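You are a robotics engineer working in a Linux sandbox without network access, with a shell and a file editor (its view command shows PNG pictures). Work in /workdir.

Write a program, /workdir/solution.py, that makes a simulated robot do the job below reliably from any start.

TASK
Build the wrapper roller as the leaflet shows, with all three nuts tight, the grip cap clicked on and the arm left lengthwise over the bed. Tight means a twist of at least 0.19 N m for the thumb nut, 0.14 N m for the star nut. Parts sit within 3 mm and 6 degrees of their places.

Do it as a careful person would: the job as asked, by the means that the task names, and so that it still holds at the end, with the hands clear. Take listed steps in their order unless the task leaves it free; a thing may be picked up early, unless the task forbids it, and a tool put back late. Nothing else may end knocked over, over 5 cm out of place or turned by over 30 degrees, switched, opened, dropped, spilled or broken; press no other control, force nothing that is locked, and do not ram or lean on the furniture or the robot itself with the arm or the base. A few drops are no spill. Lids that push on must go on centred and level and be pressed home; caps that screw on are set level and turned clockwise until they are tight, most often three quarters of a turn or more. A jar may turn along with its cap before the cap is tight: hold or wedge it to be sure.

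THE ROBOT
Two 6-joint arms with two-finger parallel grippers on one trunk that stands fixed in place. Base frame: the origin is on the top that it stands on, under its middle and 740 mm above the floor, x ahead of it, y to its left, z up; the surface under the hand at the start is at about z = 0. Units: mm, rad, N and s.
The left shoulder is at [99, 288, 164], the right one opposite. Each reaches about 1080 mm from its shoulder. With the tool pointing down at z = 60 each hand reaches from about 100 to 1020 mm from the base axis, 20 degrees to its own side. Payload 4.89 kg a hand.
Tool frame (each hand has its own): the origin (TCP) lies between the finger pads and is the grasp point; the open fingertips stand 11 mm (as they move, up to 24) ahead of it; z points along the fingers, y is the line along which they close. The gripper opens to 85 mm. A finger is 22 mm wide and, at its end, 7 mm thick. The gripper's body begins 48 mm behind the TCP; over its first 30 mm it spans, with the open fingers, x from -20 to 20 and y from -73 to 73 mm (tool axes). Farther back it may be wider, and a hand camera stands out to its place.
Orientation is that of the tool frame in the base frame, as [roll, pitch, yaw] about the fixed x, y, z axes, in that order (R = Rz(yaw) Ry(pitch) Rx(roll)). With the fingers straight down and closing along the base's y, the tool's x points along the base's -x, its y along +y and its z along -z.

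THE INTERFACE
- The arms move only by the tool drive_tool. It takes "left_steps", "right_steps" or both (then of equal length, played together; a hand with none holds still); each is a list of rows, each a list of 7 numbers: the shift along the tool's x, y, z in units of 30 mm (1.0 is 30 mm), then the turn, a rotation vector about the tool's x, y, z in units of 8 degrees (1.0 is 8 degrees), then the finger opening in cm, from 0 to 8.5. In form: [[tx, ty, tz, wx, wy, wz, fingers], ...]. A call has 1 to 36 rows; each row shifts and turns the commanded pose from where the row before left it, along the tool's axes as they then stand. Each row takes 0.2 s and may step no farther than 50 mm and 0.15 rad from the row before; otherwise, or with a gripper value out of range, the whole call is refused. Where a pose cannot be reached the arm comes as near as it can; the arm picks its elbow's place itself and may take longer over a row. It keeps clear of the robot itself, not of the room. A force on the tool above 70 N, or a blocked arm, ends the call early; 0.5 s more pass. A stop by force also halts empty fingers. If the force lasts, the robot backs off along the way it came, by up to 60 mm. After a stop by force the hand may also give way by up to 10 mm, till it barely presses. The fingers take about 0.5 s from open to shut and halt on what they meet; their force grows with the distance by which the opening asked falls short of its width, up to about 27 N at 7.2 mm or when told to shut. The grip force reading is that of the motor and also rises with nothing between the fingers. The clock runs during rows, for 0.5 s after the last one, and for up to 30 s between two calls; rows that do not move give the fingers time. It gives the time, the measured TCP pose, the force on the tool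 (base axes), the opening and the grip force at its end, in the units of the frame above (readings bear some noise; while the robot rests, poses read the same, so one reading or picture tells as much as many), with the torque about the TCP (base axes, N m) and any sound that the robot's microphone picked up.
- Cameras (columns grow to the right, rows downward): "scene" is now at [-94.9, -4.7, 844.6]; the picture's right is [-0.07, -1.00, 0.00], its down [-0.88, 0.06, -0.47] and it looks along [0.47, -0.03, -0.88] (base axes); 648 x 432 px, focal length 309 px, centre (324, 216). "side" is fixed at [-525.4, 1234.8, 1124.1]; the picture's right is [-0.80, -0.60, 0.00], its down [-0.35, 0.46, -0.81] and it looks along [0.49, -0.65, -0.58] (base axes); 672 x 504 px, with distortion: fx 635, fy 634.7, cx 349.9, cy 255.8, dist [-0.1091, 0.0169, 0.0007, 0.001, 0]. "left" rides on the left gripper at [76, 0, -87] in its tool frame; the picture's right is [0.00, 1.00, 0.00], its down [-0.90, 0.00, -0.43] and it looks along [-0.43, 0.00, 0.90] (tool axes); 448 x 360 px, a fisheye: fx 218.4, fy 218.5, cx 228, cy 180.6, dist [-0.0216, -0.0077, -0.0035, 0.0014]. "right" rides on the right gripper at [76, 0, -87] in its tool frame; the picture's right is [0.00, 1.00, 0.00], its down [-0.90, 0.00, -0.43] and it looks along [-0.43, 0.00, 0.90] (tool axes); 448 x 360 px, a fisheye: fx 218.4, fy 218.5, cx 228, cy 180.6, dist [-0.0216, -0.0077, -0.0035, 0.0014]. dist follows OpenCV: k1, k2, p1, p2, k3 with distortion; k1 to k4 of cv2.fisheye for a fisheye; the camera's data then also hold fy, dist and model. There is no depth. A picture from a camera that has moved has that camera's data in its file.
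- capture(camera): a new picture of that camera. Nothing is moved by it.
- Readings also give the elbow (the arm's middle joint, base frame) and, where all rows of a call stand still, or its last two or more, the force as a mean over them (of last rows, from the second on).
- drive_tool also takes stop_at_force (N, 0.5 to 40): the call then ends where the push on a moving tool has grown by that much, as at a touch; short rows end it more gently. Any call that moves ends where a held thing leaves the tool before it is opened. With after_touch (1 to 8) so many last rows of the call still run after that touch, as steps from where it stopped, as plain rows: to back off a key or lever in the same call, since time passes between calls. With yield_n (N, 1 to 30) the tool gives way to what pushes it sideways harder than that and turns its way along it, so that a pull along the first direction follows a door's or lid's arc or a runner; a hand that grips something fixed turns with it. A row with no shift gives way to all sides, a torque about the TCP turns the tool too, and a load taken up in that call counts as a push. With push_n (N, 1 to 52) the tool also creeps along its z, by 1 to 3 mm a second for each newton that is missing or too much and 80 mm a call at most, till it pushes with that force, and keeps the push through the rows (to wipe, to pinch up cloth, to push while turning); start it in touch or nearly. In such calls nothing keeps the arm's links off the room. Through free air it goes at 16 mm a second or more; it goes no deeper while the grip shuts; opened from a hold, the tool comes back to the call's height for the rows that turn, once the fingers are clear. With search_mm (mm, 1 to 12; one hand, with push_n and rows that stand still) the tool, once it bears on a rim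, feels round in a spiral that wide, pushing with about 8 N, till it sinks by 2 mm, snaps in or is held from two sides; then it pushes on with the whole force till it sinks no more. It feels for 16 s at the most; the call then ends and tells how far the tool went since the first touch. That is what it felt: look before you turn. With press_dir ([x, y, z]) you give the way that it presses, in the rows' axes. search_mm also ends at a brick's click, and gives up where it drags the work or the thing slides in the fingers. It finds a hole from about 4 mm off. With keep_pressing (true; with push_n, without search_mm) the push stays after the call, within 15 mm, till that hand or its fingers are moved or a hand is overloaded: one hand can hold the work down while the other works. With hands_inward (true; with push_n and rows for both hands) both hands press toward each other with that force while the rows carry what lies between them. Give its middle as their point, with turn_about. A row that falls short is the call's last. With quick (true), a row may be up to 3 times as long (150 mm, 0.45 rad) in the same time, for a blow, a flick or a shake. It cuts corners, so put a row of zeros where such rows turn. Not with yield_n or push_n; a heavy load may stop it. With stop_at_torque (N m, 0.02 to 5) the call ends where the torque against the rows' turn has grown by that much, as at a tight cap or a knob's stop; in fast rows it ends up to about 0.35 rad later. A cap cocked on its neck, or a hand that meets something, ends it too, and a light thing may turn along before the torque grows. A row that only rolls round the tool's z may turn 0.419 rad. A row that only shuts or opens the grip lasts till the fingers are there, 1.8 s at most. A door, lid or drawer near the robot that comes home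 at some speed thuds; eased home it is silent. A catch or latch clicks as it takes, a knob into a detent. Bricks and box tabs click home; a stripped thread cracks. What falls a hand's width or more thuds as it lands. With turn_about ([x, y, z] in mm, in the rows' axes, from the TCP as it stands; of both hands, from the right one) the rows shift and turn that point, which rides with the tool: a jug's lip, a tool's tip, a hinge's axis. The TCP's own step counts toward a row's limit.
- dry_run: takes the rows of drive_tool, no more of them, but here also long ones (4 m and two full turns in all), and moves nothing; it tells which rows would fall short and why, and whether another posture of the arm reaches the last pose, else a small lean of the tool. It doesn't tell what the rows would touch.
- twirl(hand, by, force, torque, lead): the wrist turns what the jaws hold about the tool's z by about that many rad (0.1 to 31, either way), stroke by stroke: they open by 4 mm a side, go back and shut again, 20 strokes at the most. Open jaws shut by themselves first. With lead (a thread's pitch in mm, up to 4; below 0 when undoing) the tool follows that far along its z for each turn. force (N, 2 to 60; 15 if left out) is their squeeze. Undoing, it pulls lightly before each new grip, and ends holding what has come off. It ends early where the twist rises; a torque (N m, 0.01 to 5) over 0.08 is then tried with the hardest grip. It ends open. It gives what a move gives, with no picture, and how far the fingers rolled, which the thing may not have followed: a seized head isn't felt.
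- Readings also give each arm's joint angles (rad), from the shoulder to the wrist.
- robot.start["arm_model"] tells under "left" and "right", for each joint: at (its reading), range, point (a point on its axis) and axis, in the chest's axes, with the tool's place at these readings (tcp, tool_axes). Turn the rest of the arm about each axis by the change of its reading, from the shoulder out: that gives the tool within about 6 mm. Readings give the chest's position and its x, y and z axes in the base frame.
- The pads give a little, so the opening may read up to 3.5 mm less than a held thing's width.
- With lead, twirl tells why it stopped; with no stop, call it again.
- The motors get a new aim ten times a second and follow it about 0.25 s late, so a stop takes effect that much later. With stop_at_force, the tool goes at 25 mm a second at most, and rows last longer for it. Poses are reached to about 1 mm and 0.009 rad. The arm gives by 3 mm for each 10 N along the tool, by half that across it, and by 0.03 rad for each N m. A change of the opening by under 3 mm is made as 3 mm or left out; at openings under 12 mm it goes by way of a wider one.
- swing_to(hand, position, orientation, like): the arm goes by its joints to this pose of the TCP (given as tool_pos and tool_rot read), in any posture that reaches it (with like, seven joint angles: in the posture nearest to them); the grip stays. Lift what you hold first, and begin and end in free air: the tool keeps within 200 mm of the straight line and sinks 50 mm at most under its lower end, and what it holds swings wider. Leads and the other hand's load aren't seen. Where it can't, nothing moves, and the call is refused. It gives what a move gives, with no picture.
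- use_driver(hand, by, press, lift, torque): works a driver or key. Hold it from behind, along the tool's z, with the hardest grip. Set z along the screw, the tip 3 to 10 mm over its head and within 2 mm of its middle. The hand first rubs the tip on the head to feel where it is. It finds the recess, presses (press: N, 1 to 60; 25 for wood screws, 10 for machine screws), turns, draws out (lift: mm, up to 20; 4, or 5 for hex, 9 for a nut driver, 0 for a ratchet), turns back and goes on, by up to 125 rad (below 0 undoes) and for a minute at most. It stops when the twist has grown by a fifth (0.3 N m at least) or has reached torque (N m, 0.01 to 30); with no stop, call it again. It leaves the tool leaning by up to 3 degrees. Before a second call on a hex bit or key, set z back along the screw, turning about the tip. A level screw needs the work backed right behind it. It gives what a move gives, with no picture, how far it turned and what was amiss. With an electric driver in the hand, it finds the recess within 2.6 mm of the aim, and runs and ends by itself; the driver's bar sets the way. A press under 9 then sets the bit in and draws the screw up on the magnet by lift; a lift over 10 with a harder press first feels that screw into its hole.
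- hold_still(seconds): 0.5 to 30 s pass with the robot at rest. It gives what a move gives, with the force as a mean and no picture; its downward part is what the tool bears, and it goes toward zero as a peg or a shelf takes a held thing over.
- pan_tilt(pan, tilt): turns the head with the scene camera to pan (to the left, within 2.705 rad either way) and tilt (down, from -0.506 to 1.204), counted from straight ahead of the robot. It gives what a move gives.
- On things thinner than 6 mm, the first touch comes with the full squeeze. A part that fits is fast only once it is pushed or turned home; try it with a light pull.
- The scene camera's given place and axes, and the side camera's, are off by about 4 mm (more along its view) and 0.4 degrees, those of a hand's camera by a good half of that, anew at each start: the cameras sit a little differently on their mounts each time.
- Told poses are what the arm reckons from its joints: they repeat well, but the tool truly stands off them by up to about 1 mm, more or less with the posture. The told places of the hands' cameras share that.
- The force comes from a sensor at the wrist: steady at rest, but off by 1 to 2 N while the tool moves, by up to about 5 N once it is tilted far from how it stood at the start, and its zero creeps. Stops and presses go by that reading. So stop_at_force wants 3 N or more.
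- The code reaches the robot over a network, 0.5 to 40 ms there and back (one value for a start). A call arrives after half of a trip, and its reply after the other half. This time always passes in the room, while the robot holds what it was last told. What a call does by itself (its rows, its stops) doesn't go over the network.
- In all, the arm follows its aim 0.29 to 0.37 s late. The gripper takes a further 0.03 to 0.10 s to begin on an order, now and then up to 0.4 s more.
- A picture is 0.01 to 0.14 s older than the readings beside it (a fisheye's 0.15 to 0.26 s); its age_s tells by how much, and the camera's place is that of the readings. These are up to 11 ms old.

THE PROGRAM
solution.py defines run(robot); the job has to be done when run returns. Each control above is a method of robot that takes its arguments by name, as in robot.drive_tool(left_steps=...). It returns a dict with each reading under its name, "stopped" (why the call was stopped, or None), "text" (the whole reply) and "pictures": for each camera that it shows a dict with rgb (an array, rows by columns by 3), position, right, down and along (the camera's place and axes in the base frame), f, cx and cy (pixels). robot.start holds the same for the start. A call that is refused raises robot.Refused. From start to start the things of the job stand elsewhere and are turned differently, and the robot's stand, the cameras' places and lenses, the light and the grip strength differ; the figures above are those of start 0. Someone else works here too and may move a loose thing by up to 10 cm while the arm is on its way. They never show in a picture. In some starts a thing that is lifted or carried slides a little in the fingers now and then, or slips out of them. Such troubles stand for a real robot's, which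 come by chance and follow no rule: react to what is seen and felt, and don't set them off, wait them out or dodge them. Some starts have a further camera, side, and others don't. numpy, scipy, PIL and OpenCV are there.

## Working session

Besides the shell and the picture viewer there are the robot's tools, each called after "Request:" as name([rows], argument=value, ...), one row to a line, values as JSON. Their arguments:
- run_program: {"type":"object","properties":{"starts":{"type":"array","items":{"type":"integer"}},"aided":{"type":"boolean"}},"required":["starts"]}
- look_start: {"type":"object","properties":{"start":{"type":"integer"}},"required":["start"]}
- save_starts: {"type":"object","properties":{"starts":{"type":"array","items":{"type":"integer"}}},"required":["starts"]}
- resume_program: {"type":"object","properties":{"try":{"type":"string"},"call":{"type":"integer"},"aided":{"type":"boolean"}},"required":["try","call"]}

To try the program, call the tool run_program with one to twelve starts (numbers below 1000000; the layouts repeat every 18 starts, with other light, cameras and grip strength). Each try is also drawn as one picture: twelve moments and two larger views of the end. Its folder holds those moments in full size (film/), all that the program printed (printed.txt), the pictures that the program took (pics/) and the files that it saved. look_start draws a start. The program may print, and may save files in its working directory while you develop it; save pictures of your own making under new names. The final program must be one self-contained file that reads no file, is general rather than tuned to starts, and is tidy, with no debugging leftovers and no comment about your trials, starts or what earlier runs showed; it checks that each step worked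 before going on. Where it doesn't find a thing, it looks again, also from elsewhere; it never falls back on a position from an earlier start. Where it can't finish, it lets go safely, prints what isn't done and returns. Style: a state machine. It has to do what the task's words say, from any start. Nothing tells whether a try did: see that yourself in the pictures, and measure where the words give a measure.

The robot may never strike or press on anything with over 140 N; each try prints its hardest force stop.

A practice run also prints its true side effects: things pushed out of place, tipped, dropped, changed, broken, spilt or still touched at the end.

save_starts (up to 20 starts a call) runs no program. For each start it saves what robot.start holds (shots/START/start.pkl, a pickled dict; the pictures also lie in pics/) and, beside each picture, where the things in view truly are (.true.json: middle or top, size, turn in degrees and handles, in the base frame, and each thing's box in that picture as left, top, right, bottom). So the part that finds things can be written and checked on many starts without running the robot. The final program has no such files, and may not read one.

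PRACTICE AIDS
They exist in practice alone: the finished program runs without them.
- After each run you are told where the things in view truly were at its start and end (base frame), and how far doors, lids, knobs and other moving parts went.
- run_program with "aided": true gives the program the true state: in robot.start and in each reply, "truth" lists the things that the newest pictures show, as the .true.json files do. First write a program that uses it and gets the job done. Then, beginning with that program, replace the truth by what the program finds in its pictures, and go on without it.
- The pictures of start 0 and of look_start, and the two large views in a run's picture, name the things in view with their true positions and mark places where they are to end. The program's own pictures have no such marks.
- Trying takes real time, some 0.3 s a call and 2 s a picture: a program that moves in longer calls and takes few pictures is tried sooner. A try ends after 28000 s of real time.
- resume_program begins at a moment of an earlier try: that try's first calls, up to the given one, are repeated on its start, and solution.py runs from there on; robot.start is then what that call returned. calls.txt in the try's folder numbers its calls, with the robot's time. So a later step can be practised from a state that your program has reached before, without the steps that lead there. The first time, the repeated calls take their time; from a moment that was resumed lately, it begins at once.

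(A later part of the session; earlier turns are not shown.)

```bash
cd /workdir && ls && wc -l src/*.py dev/*.py && cat src/a_head.py src/b_shapes.py
```

```text
arm_dims.pkl
crop.py
dev
dims.py
dims2.py
ev1.pkl
ev1.py
lay.py
leaf.py
mont.py
ortho.py
pack.py
pics
runs
sheet.py
shots
solution.py
src
start0
t1.py
up.py
v
   76 src/a_head.py
  230 src/b_shapes.py
  383 src/c_vision.py
   78 dev/base.py
   18 dev/e1.py
   42 dev/e2.py
   38 dev/e3.py
   57 dev/e4.py
   22 dev/e5.py
   83 dev/geo.py
 1027 total
"""Builds the wrapper roller with a two-armed robot.

The program is a state machine (class Assembly). It surveys the table with the hand cameras,
calibrates them on the swing arm, and then takes each part through FIND, PICK, CARRY, INSERT,
FASTEN and VERIFY, in the order of the leaflet. Things are located by laying the edges of
measured models on the pictures. Units: mm, rad, N. A pose is a 4 x 4 matrix in the base frame.
"""
import itertools
import math
from dataclasses import dataclass, field

import cv2
import numpy as np
from scipy.ndimage import gaussian_filter1d
from scipy.spatial.transform import Rotation

DEG = math.pi / 180
SIDES = ("left", "right")


# ---------------------------------------------------------------------------------------------
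# Poses
# ---------------------------------------------------------------------------------------------

def shift(x=0.0, y=0.0, z=0.0):
    pose = np.eye(4)
    pose[:3, 3] = x, y, z
    return pose


def turn(x=0.0, y=0.0, z=0.0):
    pose = np.eye(4)
    pose[:3, :3] = cv2.Rodrigues(np.array([x, y, z], float))[0]
    return pose


def place(x, y, z=0.0, yaw=0.0):
    return shift(x, y, z) @ turn(z=yaw)


def inverse(pose):
    back = np.eye(4)
    back[:3, :3] = pose[:3, :3].T
    back[:3, 3] = -pose[:3, 3] @ pose[:3, :3]
    return back


def apply(pose, points):
    return np.asarray(points, float) @ pose[:3, :3].T + pose[:3, 3]


def raised(pose, height):
    return shift(z=height) @ pose


def rotation_of(pose):
    return Rotation.from_matrix(pose[:3, :3]).as_rotvec()


def yaw_of(pose):
    return math.atan2(pose[1, 0], pose[0, 0])


def tilt_of(pose):
    return math.acos(np.clip(pose[2, 2], -1, 1))


def wrap(angle):
    return (angle + math.pi) % (2 * math.pi) - math.pi


def apart(a, b):
    """Distance between two poses, seen from above."""
    return float(np.hypot(*(a[:2, 3] - b[:2, 3])))


# ---------------------------------------------------------------------------------------------
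# Shapes
# ---------------------------------------------------------------------------------------------

def spread(low, high, step):
    count = max(2, int((high - low) / step))
    return low + (high - low) * (np.arange(count) + 0.5) / count


class Box:
    """A box along the axes of its frame."""

    def __init__(self, xs, ys, zs):
        self.low, self.high = np.sort(np.array([xs, ys, zs], float), axis=1).T

    def edges(self, eye, step):
        for a in range(3):
            b, c = (a + 1) % 3, (a + 2) % 3
            along = spread(self.low[a], self.high[a], step)
            for side_b, side_c in itertools.product((self.low, self.high), repeat=2):
                points = np.empty((len(along), 3))
                points[:, a], points[:, b], points[:, c] = along, side_b[b], side_c[c]
                yield points, np.tile(np.eye(3)[a], (len(along), 1))

    def hides(self, points, eye):
        way = eye - points + 1e-9
        a, b = (self.low + 0.02 - points) / way, (self.high - 0.02 - points) / way
        enter, leave = np.minimum(a, b).max(1), np.maximum(a, b).min(1)
        return (enter < leave) & (leave > 0) & (enter < 1)

    def distance(self, points):
        out = np.maximum(self.low - points, points - self.high)
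        return np.linalg.norm(np.maximum(out, 0), axis=1) + np.minimum(out.max(1), 0)


class Cylinder:
    """A cylinder along the z axis of its frame, with or without a bore."""

    def __init__(self, radius, zs, at=(0, 0), bore=0.0):
        self.radius, (self.low, self.high), self.bore = radius, zs, bore
        self.at = np.array(at, float)

    def ring(self, radius, z, step):
        a = np.linspace(0, 2 * math.pi, max(16, int(2 * math.pi * radius / step)), endpoint=False)
        points = np.c_[self.at + radius * np.c_[np.cos(a), np.sin(a)], np.full(len(a), z)]
        return points, np.c_[-np.sin(a), np.cos(a), 0 * a]

    def mouth(self, eye, step):
        return self.ring(self.bore, self.high if eye[2] > self.low else self.low, step)

    def edges(self, eye, step):
        yield self.ring(self.radius, self.low, step)
        yield self.ring(self.radius, self.high, step)
        if self.bore:
            yield self.mouth(eye, step)
        to_eye = eye[:2] - self.at
        heading = math.atan2(to_eye[1], to_eye[0])
        half = math.acos(min(1.0, self.radius / (np.hypot(*to_eye) + 1e-9)))
        z = spread(self.low, self.high, step)
        for a in (heading - half, heading + half):
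            foot = self.at + self.radius * np.array([math.cos(a), math.sin(a)])
            yield np.c_[np.tile(foot, (len(z), 1)), z], np.tile([0.0, 0.0, 1.0], (len(z), 1))

    def hides(self, points, eye):
        way, out = eye - points + 1e-9, points[:, :2] - self.at
        a, b = (way[:, :2] ** 2).sum(1), (out * way[:, :2]).sum(1)
        room = b * b - a * ((out ** 2).sum(1) - (self.radius - 0.02) ** 2)
        root = np.sqrt(np.maximum(room, 0))
        low, high = [(z - points[:, 2]) / way[:, 2] for z in (self.low + 0.02, self.high - 0.02)]
        enter = np.maximum((-b - root) / a, np.minimum(low, high))
        leave = np.minimum((-b + root) / a, np.maximum(low, high))
        return (room > 0) & (enter < leave) & (leave > 0) & (enter < 1)

    def distance(self, points):
        out = np.c_[np.linalg.norm(points[:, :2] - self.at, axis=1) - self.radius,
                    np.maximum(self.low - points[:, 2], points[:, 2] - self.high)]
        return np.linalg.norm(np.maximum(out, 0), axis=1) + np.minimum(out.max(1), 0)


class Hole(Cylinder):
    """A hole through another solid: only its mouth shows."""

    def __init__(self, radius, zs, at=(0, 0)):
        super().__init__(0.0, zs, at, bore=radius)

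    def edges(self, eye, step):
        yield self.mouth(eye, step)

    def hides(self, points, eye):
        return np.zeros(len(points), bool)


class Star(Cylinder):
    """A cylinder with six lobes, one of them on the x axis."""

    def __init__(self, radius, zs, lobe, bore):
        super().__init__(radius - lobe, zs, bore=bore)
        self.lobe = lobe

    def edges(self, eye, step):
        a = np.linspace(0, 2 * math.pi, max(36, int(7 * self.radius / step)), endpoint=False)
        rim = (self.radius + self.lobe * (1 + np.cos(6 * a))) * np.exp(1j * a)
        way = np.roll(rim, -1) - np.roll(rim, 1)
        way /= abs(way)
        z = self.high if eye[2] > self.low else self.low
        yield np.c_[rim.real, rim.imag, np.full(len(a), z)], np.c_[way.real, way.imag, 0 * a]
        yield self.mouth(eye, step)

    def distance(self, points):
        return super().distance(points) - self.lobe


class Shape:
    """A rigid group of solids, kept as pairs of a frame and the solids that lie in it."""

    def __init__(self, *solids, groups=()):
        self.groups = ([(np.eye(4), solids)] if solids else []) + list(groups)

    def __add__(self, other):
        return Shape(groups=self.groups + other.groups)

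    def at(self, pose):
        return Shape(groups=[(pose @ frame, solids) for frame, solids in self.groups])

    def hides(self, points, eye):
        hidden = np.zeros(len(points), bool)
        for frame, solids in self.groups:
            back = inverse(frame)
            local, local_eye = apply(back, points), apply(back, eye)
            for solid in solids:
                hidden |= solid.hides(local, local_eye)
        return hidden

    def distance(self, points):
        nearest = np.full(len(points), np.inf)
        for frame, solids in self.groups:
            local = apply(inverse(frame), points)
            for solid in solids:
                nearest = np.minimum(nearest, solid.distance(local))
        return nearest

    def edges(self, eye, step):
        """Points on all edges, their directions, and the number of the edge of each."""
        points, ways = [], []
        for frame, solids in self.groups:
            local_eye = apply(inverse(frame), eye)
            for solid in solids:
                for on, way in solid.edges(local_eye, step):
                    points.append(apply(frame, on))
                    ways.append(way @ frame[:3, :3].T)
        numbers = np.repeat(np.arange(len(points)), [len(on) for on in points])
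        return np.vstack(points), np.vstack(ways), numbers

    def points(self, step=8.0):
        return self.edges(np.array([1e3, 0, 1e3]), step)[0]


# ---------------------------------------------------------------------------------------------
# The parts. An upright part has its origin in the middle of its foot. The swing arm has its
# origin under the hub, x toward the handle post and y toward the rear bar. The bed has its
# origin on the table under the pivot stud, and x along its length.
# ---------------------------------------------------------------------------------------------

BED_TOP, BED_LENGTH, BED_WIDTH, PIVOT_INSET, PIVOT_TOP = 8.0, 380.0, 150.0, 35.0, 61.0
FORKS, FORK_TOP, POCKET_FLOOR = (52.1, 238.1), 29.5, 3.0
PIN_Y, STUD_TOP = 22.0, 48.7
MIDDLE, BAR_Y, BAR_TOP, WIPER_PIN_TOP = 145.1, 31.0, 13.0, 26.4
POST, BOSS_TOP, POST_SHOULDER, POST_TOP = 290.1, 12.5, 97.4, 107.0
HUB_TOP, ARM_ON_STAND = 21.0, 12.0
DRUM_RADIUS, DRUM_ON_STAND = 19.3, 27.3


def swing_arm():
    solids = [Cylinder(14.8, (0, HUB_TOP), bore=6.6),
              Box((12, FORKS[0] - 9), (-9, 9), (0, 6)),
              Box((FORKS[1] + 9, POST - 13), (-9, 9), (0, 6)),
              Box((FORKS[0] + 7.4, FORKS[1] - 7.4), (BAR_Y - 6.7, BAR_Y + 6.9), (0, BAR_TOP)),
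              Cylinder(16.9, (0, BOSS_TOP), (POST, 0)),
              Cylinder(6, (BOSS_TOP - 2, POST_SHOULDER), (POST, 0)),
              Cylinder(3, (POST_SHOULDER - 2, POST_TOP), (POST, 0))]
    for x, side in itertools.product(FORKS, (-1, 1)):
        solids += [Box((x - 7, x + 7), (11.7 * side, 31.7 * side), (0, FORK_TOP)),
                   Box((x + 7.3 * side, x + 10.3 * side), (-16, 16), (0, 6)),
                   Cylinder(2.6, (FORK_TOP - 2, STUD_TOP if side > 0 else 37.5), (x, PIN_Y * side))]
    solids += [Cylinder(2.9, (BAR_TOP - 2, WIPER_PIN_TOP), (MIDDLE + x, BAR_Y)) for x in (-40, 40)]
    return Shape(*solids)


@dataclass
class Kind:
    """A kind of part: how many there are, what it looks like and how it may lie on the table."""
    name: str
    count: int
    shape: Shape
    colour: str
    fold: int                      # it looks alike this many times in a turn about z; 0 if round
    rests: list                    # poses in which it can lie on the table, the usual one first
    hull: np.ndarray = field(init=False)

    def __post_init__(self):
        self.hull = self.shape.points()

    def middle(self):
        return (self.hull.min(0) + self.hull.max(0)) / 2


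UPRIGHT = np.eye(4)
PLATE = Shape(Box((-PIVOT_INSET, BED_LENGTH - PIVOT_INSET), (-BED_WIDTH / 2, BED_WIDTH / 2),
                  (0, BED_TOP)))
PIVOT = Shape(Cylinder(5.9, (BED_TOP - 2, 48)), Cylinder(3.8, (46, PIVOT_TOP)))
LEAFLET = Shape(Box((0, 2), (-210, 210), (0, 303))).at(turn(y=30 * DEG))
KINDS = {kind.name: kind for kind in (
    Kind("swing arm", 1, swing_arm(), "red", 1, [shift(z=ARM_ON_STAND)]),
    Kind("collar", 3, Shape(Cylinder(15.7, (0, 8), bore=6.5)), "yellow", 0, [UPRIGHT]),
    Kind("star nut", 1, Shape(Star(14.7, (7, 17), 1.2, 4.1)), "grey", 6, [UPRIGHT]),
    Kind("bearing block", 2, Shape(Box((-7, 7), (-11, -6.5), (0, 26.5)),
                                   Box((-7, 7), (6.5, 11), (0, 26.5)),
                                   Box((-7, 7), (-9, 9), (0, 4.6))), "green", 2, [UPRIGHT]),
    Kind("wiper", 1, Shape(Box((-64.8, 64.8), (-7, 7), (0, 26)),
                           *[Hole(3.6, (0, 26), (x, 0)) for x in (-40, 40)]), "blue", 2, [UPRIGHT]),
    Kind("drum", 1, Shape(Cylinder(19, (-79.6, 79.6)), Cylinder(4.5, (-99, 99))).at(turn(y=90 * DEG)),
         "grey", 2, [shift(z=DRUM_ON_STAND)]),
    Kind("cover", 2, Shape(Box((-7.7, 7.7), (-32, 32), (0, 10)),
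                           *[Hole(3.4, (0, 10), (0, y)) for y in (-PIN_Y, PIN_Y)]), "grey", 2, [UPRIGHT]),
    Kind("thumb nut", 2, Shape(Cylinder(12.8, (6, 15), bore=3.1)), "grey", 0, [UPRIGHT]),
    Kind("grip", 1, Shape(Cylinder(15.8, (0, 75), bore=6.5)), "brown", 0, [UPRIGHT]),
    Kind("cap", 1, Shape(Cylinder(11.9, (0, 11.6))), "red", 0, [UPRIGHT]),
)}
```

```bash
cd /workdir && cat src/c_vision.py && cat ev1.py
```

```text
# ---------------------------------------------------------------------------------------------
# Pictures
# ---------------------------------------------------------------------------------------------

MOUNT = np.array([[0, -0.9026, -0.4305, 76], [1, 0, 0, 0], [0, -0.4305, 0.9026, -87], [0, 0, 0, 1]])
FULL_OPENING = 85.0


def fingertip(opening):
    """How far the fingertips stand ahead of the TCP."""
    return float(np.interp(opening, [0, 14, 24, 32, 40, 50, 60, 70, 85],
                           [24.4, 24.3, 23.9, 23.4, 22.4, 20.9, 18.7, 16.1, 11.0]))


def gripper_outline(opening):
    """What the gripper may hide from its own camera, in the tool frame."""
    tip, gap = fingertip(opening), opening / 2
    solids = [Box((-38, 38), (-38, 38), (-140, -60)), Box((-20, 20), (-45, 45), (-70, -48))]
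    for side in (-1, 1):
        solids += [Box((-12.5, 12.5), (side * (gap - 1), side * (gap + 10)), (tip - 40, tip + 1.5)),
                   Box((-21, 21), (side * (gap - 1), side * (gap + 33)), (-70, tip - 34))]
    return Shape(*solids)


class View:
    """A picture of a hand's fisheye camera. `error` is how the camera sits off its told place."""

    def __init__(self, picture, opening, error, hidden=Shape()):
        self.picture = picture
        self.rgb = picture["rgb"].astype(np.float32)
        self.told = np.eye(4)
        axes = np.array([picture[key] for key in ("right", "down", "along")], float).T
        self.told[:3, :3] = Rotation.from_matrix(axes).as_matrix()
        self.told[:3, 3] = picture["position"]
        self.tool = self.told @ inverse(MOUNT)
        self.gripper = gripper_outline(opening).at(self.tool)
        self.hidden = hidden
        self.focal = np.array([picture["f"], picture["fy"]])
        self.centre = np.array([picture["cx"], picture["cy"]])
        self.cache = {}
        self.correct(error)

    def correct(self, error):
        self.pose = self.told @ error
        self.eye = self.pose[:3, 3]

    def project(self, points):
        local = (points - self.eye) @ self.pose[:3, :3]
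        off = np.hypot(local[..., 0], local[..., 1]) + 1e-9
        angle = np.arctan2(off, local[..., 2])
        angle = angle * np.polyval(np.r_[self.picture["dist"][::-1], 1], angle * angle)
        return self.centre + self.focal * local[..., :2] * (angle / off)[..., None]

    def slopes(self, points):
        """How pixels move as points move: n x 2 x 3."""
        here = self.project(points)
        return np.stack([(self.project(points + 0.1 * way) - here) / 0.1 for way in np.eye(3)], -1)

    def shows(self, points):
        pixels = self.project(points)
        inside = np.linalg.norm(pixels - self.centre, axis=1) < 212
        inside &= (pixels[:, 1] > 4) & (pixels[:, 1] < 330)
        return inside & ~(self.gripper + self.hidden).hides(points, self.eye)

    def sample(self, pixels, image=None, blend=cv2.INTER_LINEAR):
        pixels = pixels.astype(np.float32)
        return cv2.remap(self.rgb if image is None else image, pixels[..., 0], pixels[..., 1], blend)

    def edge_field(self):
        if "edges" not in self.cache:
            self.cache["edges"] = cv2.GaussianBlur(edge_field(self.rgb), (0, 0), 0.7)
        return self.cache["edges"]

    def plan(self, grid):
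        """The picture laid on a grid of points, and which of them it shows."""
        shown = self.shows(grid[::3, ::3].reshape(-1, 3)).reshape(grid[::3, ::3].shape[:2])
        shown = cv2.erode(shown.astype(np.uint8), np.ones((3, 3), np.uint8))
        shown = cv2.resize(shown, grid.shape[1::-1], interpolation=cv2.INTER_NEAREST)
        return self.sample(self.project(grid)), shown > 0


def edge_field(rgb):
    """Edge normals as doubled angles; the length tends to 1 on a clear edge."""
    smooth = cv2.GaussianBlur(rgb, (0, 0), 0.7)
    gx = cv2.Sobel(smooth, cv2.CV_32F, 1, 0, scale=1 / 8)
    gy = cv2.Sobel(smooth, cv2.CV_32F, 0, 1, scale=1 / 8)
    xx, xy, yy = (gx * gx).sum(2), (gx * gy).sum(2), (gy * gy).sum(2)
    return np.dstack([xx - yy, 2 * xy]) / (xx + yy + 60)[..., None]


def level_grid(xs, ys, z):
    return np.stack(np.meshgrid(xs, ys, [z], indexing="ij"), -1)[:, :, 0].astype(float)


# ---------------------------------------------------------------------------------------------
# Laying a shape on pictures
# ---------------------------------------------------------------------------------------------

@dataclass
class Fit:
    pose: np.ndarray
    quality: float                 # the share of the outline that lies on an edge of the pictures
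    seen: float                    # the share of the outline that the best picture shows


def outline(view, shape, pose, region=None, density=1.0):
    """The edges of a shape that a view shows: points, directions, edge numbers, share shown."""
    placed = shape.at(pose)
    middle = pose[:3, 3] if region is None else region[0]
    step = 1.8 * np.linalg.norm(view.eye - middle) / view.focal[0] / density
    points, ways, numbers = placed.edges(view.eye, step)
    keep = np.ones(len(points), bool)
    if region is not None:
        keep = np.linalg.norm(points[:, :2] - middle[:2], axis=1) < region[1]
    keep[keep] = ~placed.hides(points[keep], view.eye)
    facing = max(1, keep.sum())
    keep[keep] = view.shows(points[keep])
    return points[keep], ways[keep], numbers[keep], keep.sum() / facing


def across(slopes, ways):
    """Normals of edges in the picture, and how far each edge is from being seen end on."""
    along = np.einsum("nij,nj->ni", slopes, ways)
    length = np.linalg.norm(along, axis=1) + 1e-9
    broad = np.clip(2.5 * length / np.linalg.norm(slopes, axis=(1, 2)), 0, 1)
    return np.c_[along[:, 1], -along[:, 0]] / length[:, None], broad


def nearest_edges(view, pixels, normals, numbers, reach):
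    """For each point, how far along its normal the picture's edge lies, and its contrast."""
    offsets = np.arange(-reach - 1, reach + 1.01, 0.25)
    strips = view.sample(pixels[:, None] + offsets[:, None] * normals[:, None], blend=cv2.INTER_CUBIC)
    slope = 4 * gaussian_filter1d(strips, 2.0, axis=1, order=1)
    joined = (numbers[1:] == numbers[:-1])[:, None, None]
    slope = (2 * slope + np.r_[np.where(joined, slope[1:], slope[:-1]), slope[-1:]]
             + np.r_[slope[:1], np.where(joined, slope[:-1], slope[1:])]) / 4
    size = np.linalg.norm(slope, axis=2)
    peaks = np.zeros(size.shape, bool)
    peaks[:, 4:-4] = (size[:, 4:-4] >= size[:, 3:-5]) & (size[:, 4:-4] > size[:, 5:-3])
    best = np.clip((size * peaks * np.exp(-0.5 * (offsets / reach) ** 2)).argmax(1), 1, len(offsets) - 2)
    rows = np.arange(len(best))
    before, top, after = (size[rows, best + k] for k in (-1, 0, 1))
    between = np.clip(0.5 * (before - after) / (before - 2 * top + after - 1e-6), -1, 1)
    return offsets[best] + 0.25 * between, top * peaks[rows, best]


def rough_fit(views, shape, guess, span, yaws=(0.0,), region=None, about=None):
    """The best of a grid of level shifts within `span` and of turns about the vertical."""
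    about = guess[:3, 3] if about is None else about
    pixel = min(np.linalg.norm(view.eye - about) / view.focal[0] for view in views)
    steps = np.linspace(-span, span, 2 * min(int(span / pixel) + 1, 16) + 1)
    moves = np.stack(np.meshgrid(steps, steps), -1).reshape(-1, 2)
    best = (-np.inf, guess)
    for yaw in yaws:
        pose = shift(*about) @ turn(z=yaw) @ shift(*-about) @ guess
        total, count = np.zeros(len(moves)), 8.0
        for view in views:
            points, ways, _, _ = outline(view, shape, pose, region, density=0.6)
            if len(points) < 5:
                continue
            slopes = view.slopes(points)
            normals, broad = across(slopes, ways)
            doubled = np.c_[normals[:, 0] ** 2 - normals[:, 1] ** 2, 2 * normals[:, 0] * normals[:, 1]]
            pixels = view.project(points) + np.einsum("nij,mj->mni", slopes[:, :, :2], moves)
            total += np.einsum("mnk,nk->m", view.sample(pixels, view.edge_field()), doubled * broad[:, None])
            count += broad.sum()
        if total.max() / count > best[0]:
            best = (total.max() / count, shift(*moves[total.argmax()]) @ pose)
    return best[1], best[0]


def twist_columns(gradient, points, frame):
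    """How residuals change as the points shift along and turn about the axes of a frame."""
    local = gradient @ frame[:3, :3]
    return np.c_[local, np.cross(apply(inverse(frame), points), local)]


def twist(six):
    return shift(*six[:3]) @ turn(*six[3:])


def fine_fit(views, shape, guess, doubt, frame=None, region=None, mount=None, reaches=(3, 2, 1.5, 1.2)):
    """Refines a pose by least squares. `doubt` bounds the three shifts and three turns, along the
    axes of `frame`. With `mount`, the error of the views' camera, that is refined and given too."""
    frame = guess if frame is None else frame
    doubt = np.r_[doubt, [3, 3, 3, 0.01, 0.01, 0.01] if mount is not None else []]
    prior = 1 / np.maximum(doubt, 1e-6) ** 2
    moved, pose = np.zeros(len(doubt)), guess
    for reach in reaches:
        rows, misses, weights, contrasts, seen = [], [], [], [], 0.0
        for view in views:
            points, ways, numbers, share = outline(view, shape, pose, region)
            if len(points) < 5:
                continue
            seen = max(seen, share)
            slopes = view.slopes(points)
            normals, broad = across(slopes, ways)
            miss, contrast = nearest_edges(view, view.project(points), normals, numbers, reach)
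            gradient = np.einsum("ni,nij->nj", normals, slopes)
            columns = [twist_columns(gradient, points, frame @ shift(*moved[:3]))]
            if mount is not None:
                columns.append(-twist_columns(gradient, points, view.pose))
            rows.append(np.hstack(columns))
            misses.append(miss)
            contrasts.append(contrast)
            weights.append(broad)
        if not rows:
            return Fit(guess, 0.0, 0.0) if mount is None else (Fit(guess, 0.0, 0.0), mount)
        rows, misses, contrasts, broad = map(np.concatenate, (rows, misses, contrasts, weights))
        change = np.zeros(len(doubt))
        for _ in range(10):
            rest = misses - rows @ change
            weight = broad * np.clip((contrasts - 4) / 16, 0, 1) / (1 + (rest / (0.1 + 0.2 * reach)) ** 2)
            change = np.linalg.solve(rows.T @ (rows * weight[:, None]) + np.diag(prior),
                                     rows.T @ (weight * misses) - prior * moved)
        moved += change
        pose = frame @ twist(moved[:6]) @ inverse(frame) @ guess
        if mount is not None:
            for view in views:
                view.correct(mount @ twist(moved[6:]))
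    on_edge = np.clip((contrasts - 3) / 6, 0, 1) * np.exp(-0.5 * (rest / 0.6) ** 2)
    fit = Fit(pose, float((on_edge * broad).sum() / (broad.sum() + 4)), seen)
    return fit if mount is None else (fit, mount @ twist(moved[6:]))


# ---------------------------------------------------------------------------------------------
# Finding things
# ---------------------------------------------------------------------------------------------

PLAN_STEP = 1.5


def colour_masks(ratio):
    """Sorts pixels by their colour; `ratio` is the log of a pixel over the table's colour."""
    light = ratio.mean(-1)
    warm, gold = ratio[..., 0] - ratio[..., 1], ratio[..., 1] - ratio[..., 2]
    plain = np.hypot(warm, gold) < 0.16
    return {"red": (warm > 0.33) & (gold < 0.35 * warm),
            "brown": (warm > 0.15) & (gold > 0.08) & (gold > 0.3 * warm) & (gold < 1.7 * warm),
            "yellow": (gold > 0.1) & (warm > -0.1) & (gold > 1.3 * warm),
            "green": (warm < -0.2) & (gold > 0.05),
            "blue": (warm < -0.15) & (gold < -0.2),
            "dark": (light < -0.2) & plain,
            "bright": (light > 0.17) & plain,
            "grey": (abs(light) > 0.17) & plain}


def table_plan(view):
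    """The table as the view shows it: a grid of points, which of them show, and their colour
    over that of the bare table around them."""
    if "plan" not in view.cache:
        span = min(0.95 * view.eye[2] + 40, 400)
        ahead = view.eye[:2] + 0.5 * view.eye[2] * view.pose[:2, 2]
        steps = np.arange(-span, span, PLAN_STEP)
        grid = level_grid(ahead[0] + steps, ahead[1] + steps, 10.0)
        image, shown = view.plan(grid)
        logs = np.log(cv2.GaussianBlur(image, (0, 0), 0.7) + 10)
        table = table_colour(logs[shown][::7])
        ratio = logs - table
        bare = shown & (np.ptp(ratio, axis=2) < 0.08) & (abs(ratio.mean(2)) < 0.4)
        light = np.clip(np.where(bare, ratio.mean(2), 0) * 200 + 128, 0, 255).astype(np.uint8)
        around = cv2.resize(cv2.medianBlur(light[::3, ::3].copy(), 19), light.shape[::-1])
        view.cache["plan"] = grid, shown, ratio - ((around - 128.0) / 200)[..., None], table
    return view.cache["plan"]


def table_colour(logs):
    """The most common of the dull, rather dark colours."""
    dull = logs[(np.ptp(logs, axis=1) < 0.3) & (logs.mean(1) < math.log(205))]
    if len(dull) < 20:
        return np.median(logs, 0)
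    counts, bins = np.histogram(dull.mean(1), 40, (3, 5.6))
    light = bins[gaussian_filter1d(counts.astype(float), 1.5).argmax()]
    return np.median(dull[abs(dull.mean(1) - light) < 0.25], 0)


def blobs(view, colour):
    """Patches of a colour on the table: middle, heading, length and width of each."""
    if colour not in view.cache:
        grid, shown, ratio, _ = table_plan(view)
        masks = colour_masks(ratio)
        found = []
        for name in ("dark", "bright", "grey") if colour == "grey" else (colour,):
            mask = cv2.morphologyEx((masks[name] & shown).astype(np.uint8), cv2.MORPH_CLOSE,
                                    np.ones((3, 3), np.uint8))
            for contour in cv2.findContours(mask, cv2.RETR_EXTERNAL, cv2.CHAIN_APPROX_SIMPLE)[0]:
                if cv2.contourArea(contour) * PLAN_STEP ** 2 < 90:
                    continue
                corners = grid[contour[:, 0, 1], contour[:, 0, 0], :2].astype(np.float32)
                middle, (length, width), angle = cv2.minAreaRect(corners)
                if width > length:
                    length, width, angle = width, length, angle + 90
                found.append((np.r_[middle, 10.0], angle * DEG, length, width))
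        view.cache[colour] = found
    return view.cache[colour]


def guesses(view, kind, rest):
    """Poses, with turns to try, at which patches in a view could be a part that lies in `rest`."""
    hull = apply(rest, kind.hull)
    size, middle = np.ptp(hull, axis=0), apply(rest, kind.middle())
    longest, shortest = max(size[:2]), min(size[:2])
    level = min(middle[2], 40.0)
    for point, heading, length, width in blobs(view, kind.colour):
        slant = np.hypot(*(point - view.eye)[:2]) / view.eye[2]
        smear = size[2] * slant * 1.3 + 14
        if not (0.6 * longest < length < 1.25 * longest + smear and 0.3 * shortest < width < 1.25 * shortest + smear):
            continue
        point = view.eye + (point - view.eye) * (view.eye[2] - level) / (view.eye[2] - point[2])
        if kind.fold == 0 and abs(rest[2, 2]) > 0.9:
            headings, yaws = [0.0], [0.0]
        elif longest > 2 * shortest:
            heading -= 90 * DEG * (size[1] > size[0])
            headings = [heading] if kind.fold == 2 else [heading, heading + math.pi]
            yaws = np.arange(-3, 4) * 4 / longest
        else:
            fold = kind.fold if abs(rest[2, 2]) > 0.9 else 1
            headings, yaws = [0.0], np.arange(0, 360 / fold, 10) * DEG
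        for yaw in headings:
            yield place(*point[:2], yaw=yaw) @ shift(-middle[0], -middle[1]) @ rest, yaws, 7 + longest / 10


def colour_share(view, kind, pose):
    """How much of what the view shows of a part at this pose has the part's colour."""
    low, high = kind.hull.min(0), kind.hull.max(0)
    inner = low + (high - low) * np.random.default_rng(0).random((600, 3))
    inner = apply(pose, inner[kind.shape.distance(inner) < -1.2])
    inner = inner[view.shows(inner)]
    if not len(inner):
        return 0.0
    ratio = np.log(view.sample(view.project(inner)[None])[0] + 10) - table_plan(view)[3]
    if kind.colour == "grey":
        return float((np.ptp(ratio, axis=1) < 0.2).mean())
    return float(colour_masks(ratio)[kind.colour].mean())


def find_parts(view, kind, rests, wanted=lambda pose: True):
    """The parts of a kind that one view shows on the table, the best fit first."""
    fits = []
    for rest in rests:
        for guess, yaws, span in guesses(view, kind, rest):
            if not wanted(guess):
                continue
            middle = apply(guess, kind.middle())
            pose, score = rough_fit([view], kind.shape, guess, span, yaws, about=middle)
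            if score < 0.2:
                continue
            fit = fine_fit([view], kind.shape, pose, [3, 3, 0.3, 0, 0, 0.1], shift(*apply(pose, kind.middle())))
            fit.score = score
            fit.colour = colour_share(view, kind, fit.pose)
            fits.append(fit)
    return sorted(fits, key=lambda fit: -fit.quality)


def find_plate(views):
    """The middle and heading of the bed's plate: the rectangle that all views agree on."""
    step = 2.5
    grid = level_grid(np.arange(0, 800, step), np.arange(-700, 700, step), BED_TOP)
    total, count = np.zeros(grid.shape[:2] + (2,), np.float32), np.full(grid.shape[:2], 0.7, np.float32)
    for view in views:
        image, shown = view.plan(grid)
        shown &= np.linalg.norm(grid[..., :2] - view.eye[:2], axis=2) < 1.1 * view.eye[2]
        total += edge_field(image) * shown[..., None]
        count += shown
    edges = cv2.GaussianBlur(total / count[..., None], (0, 0), 1.0)
    rim = Box((-BED_LENGTH / 2, BED_LENGTH / 2), (-BED_WIDTH / 2, BED_WIDTH / 2), (0, 0))
    points, ways, _ = Shape(rim).edges(np.zeros(3), step)
    points, ways = points[ways[:, 2] == 0], ways[ways[:, 2] == 0]
    weights = np.where(ways[:, 0] == 0, 2.0, 1.0)
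    half, best = int(BED_LENGTH / step * 0.56), (-np.inf, None)
    for yaw in np.arange(0, 180, 1.5) * DEG:
        cells = tuple((np.round(apply(turn(z=yaw), points)[:, :2] / step).astype(int) + half).T)
        doubled = 2 * (np.arctan2(ways[:, 1], ways[:, 0]) + yaw)
        score = 0
        for layer, value in enumerate((np.cos(doubled), -np.sin(doubled))):
            kernel = np.zeros((2 * half + 1,) * 2, np.float32)
            np.add.at(kernel, cells, value * weights / weights.sum())
            score = score + cv2.filter2D(edges[..., layer], -1, kernel, borderType=cv2.BORDER_CONSTANT)
        if score.max() > best[0]:
            best = (score.max(), place(*grid[np.unravel_index(score.argmax(), score.shape)][:2], yaw=yaw))
    return best[1], best[0]


import pickle,json,glob,time,sys
exec(''.join(open(f'src/{n}.py').read() for n in('a_head','b_shapes','c_vision')))
NAME={'swing arm':'swing arm','collar':'brass collar','star nut':'star nut','bearing block':'bearing block','wiper':'dough wiper','drum':'steel drum','cover':'bearing cover','thumb nut':'thumb nut','grip':'wooden grip','cap':'grip cap'}
def truth(st):
    T={}
    for f in glob.glob(f'shots/{st%18}/pics/*.true.json'):
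        for t in json.load(open(f))['things']: T[(t['name'],tuple(t['centre']))]=t
    return list(T.values())
def views_of(L): return [View(e['pic'],e['read'][e['cam']+'_gripper_width'],np.eye(4)) for e in L]
if __name__=='__main__':
    R=[]
    for f in sys.argv[1:]:
        st=int(f.split('start')[1].split('/')[0]); V=views_of(pickle.load(open(f+'/log.pkl','rb'))); T=truth(st)
        t0=time.time(); p,s=find_plate(V); b=[t for t in T if t['name']=='roller bed'][0]
        print(st,'plate',p[:2,3],round(yaw_of(p)/DEG),round(float(s),2),b['centre'],b['yaw'],round(time.time()-t0,1)); t0=time.time()
        for k in KINDS.values():
            for i,v in enumerate(V):
                for fit in find_parts(v,k,k.rests[:1]):
                    c=apply(fit.pose,k.middle())
                    d,j=min((np.hypot(*(c[:2]-t['centre'][:2])),j) for j,t in enumerate(T) if t['name']==NAME[k.name])
                    R.append((st,k.name,i,j if d<(12 if k.name=='swing arm' else 8) else -1,fit.quality,fit.seen,fit.score,fit.colour,c[0],c[1],np.hypot(*(c-v.eye)[:2])))
        print('  t',round(time.time()-t0,1))
    pickle.dump(R,open('ev1.pkl','wb'))
    for k in KINDS.values():
        print(k.name)
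        tr={}
        for r in R:
            if r[1]==k.name and r[3]>=0: tr.setdefault((r[0],r[3]),[]).append(r)
        print('  true',len(tr),'of',k.count*len(sys.argv[1:]),sorted((round(max(r[4] for r in v),2),len(set(r[2] for r in v))) for v in tr.values())[:8],'col',np.percentile([r[7] for v in tr.values() for r in v],[0,10,50]).round(2))
        print('  false',[(r[0],round(r[4],2),round(float(r[5]),1),round(r[7],1),int(r[8]),int(r[9])) for r in sorted([r for r in R if r[1]==k.name and r[3]<0],key=lambda r:-r[4])[:5]])
```

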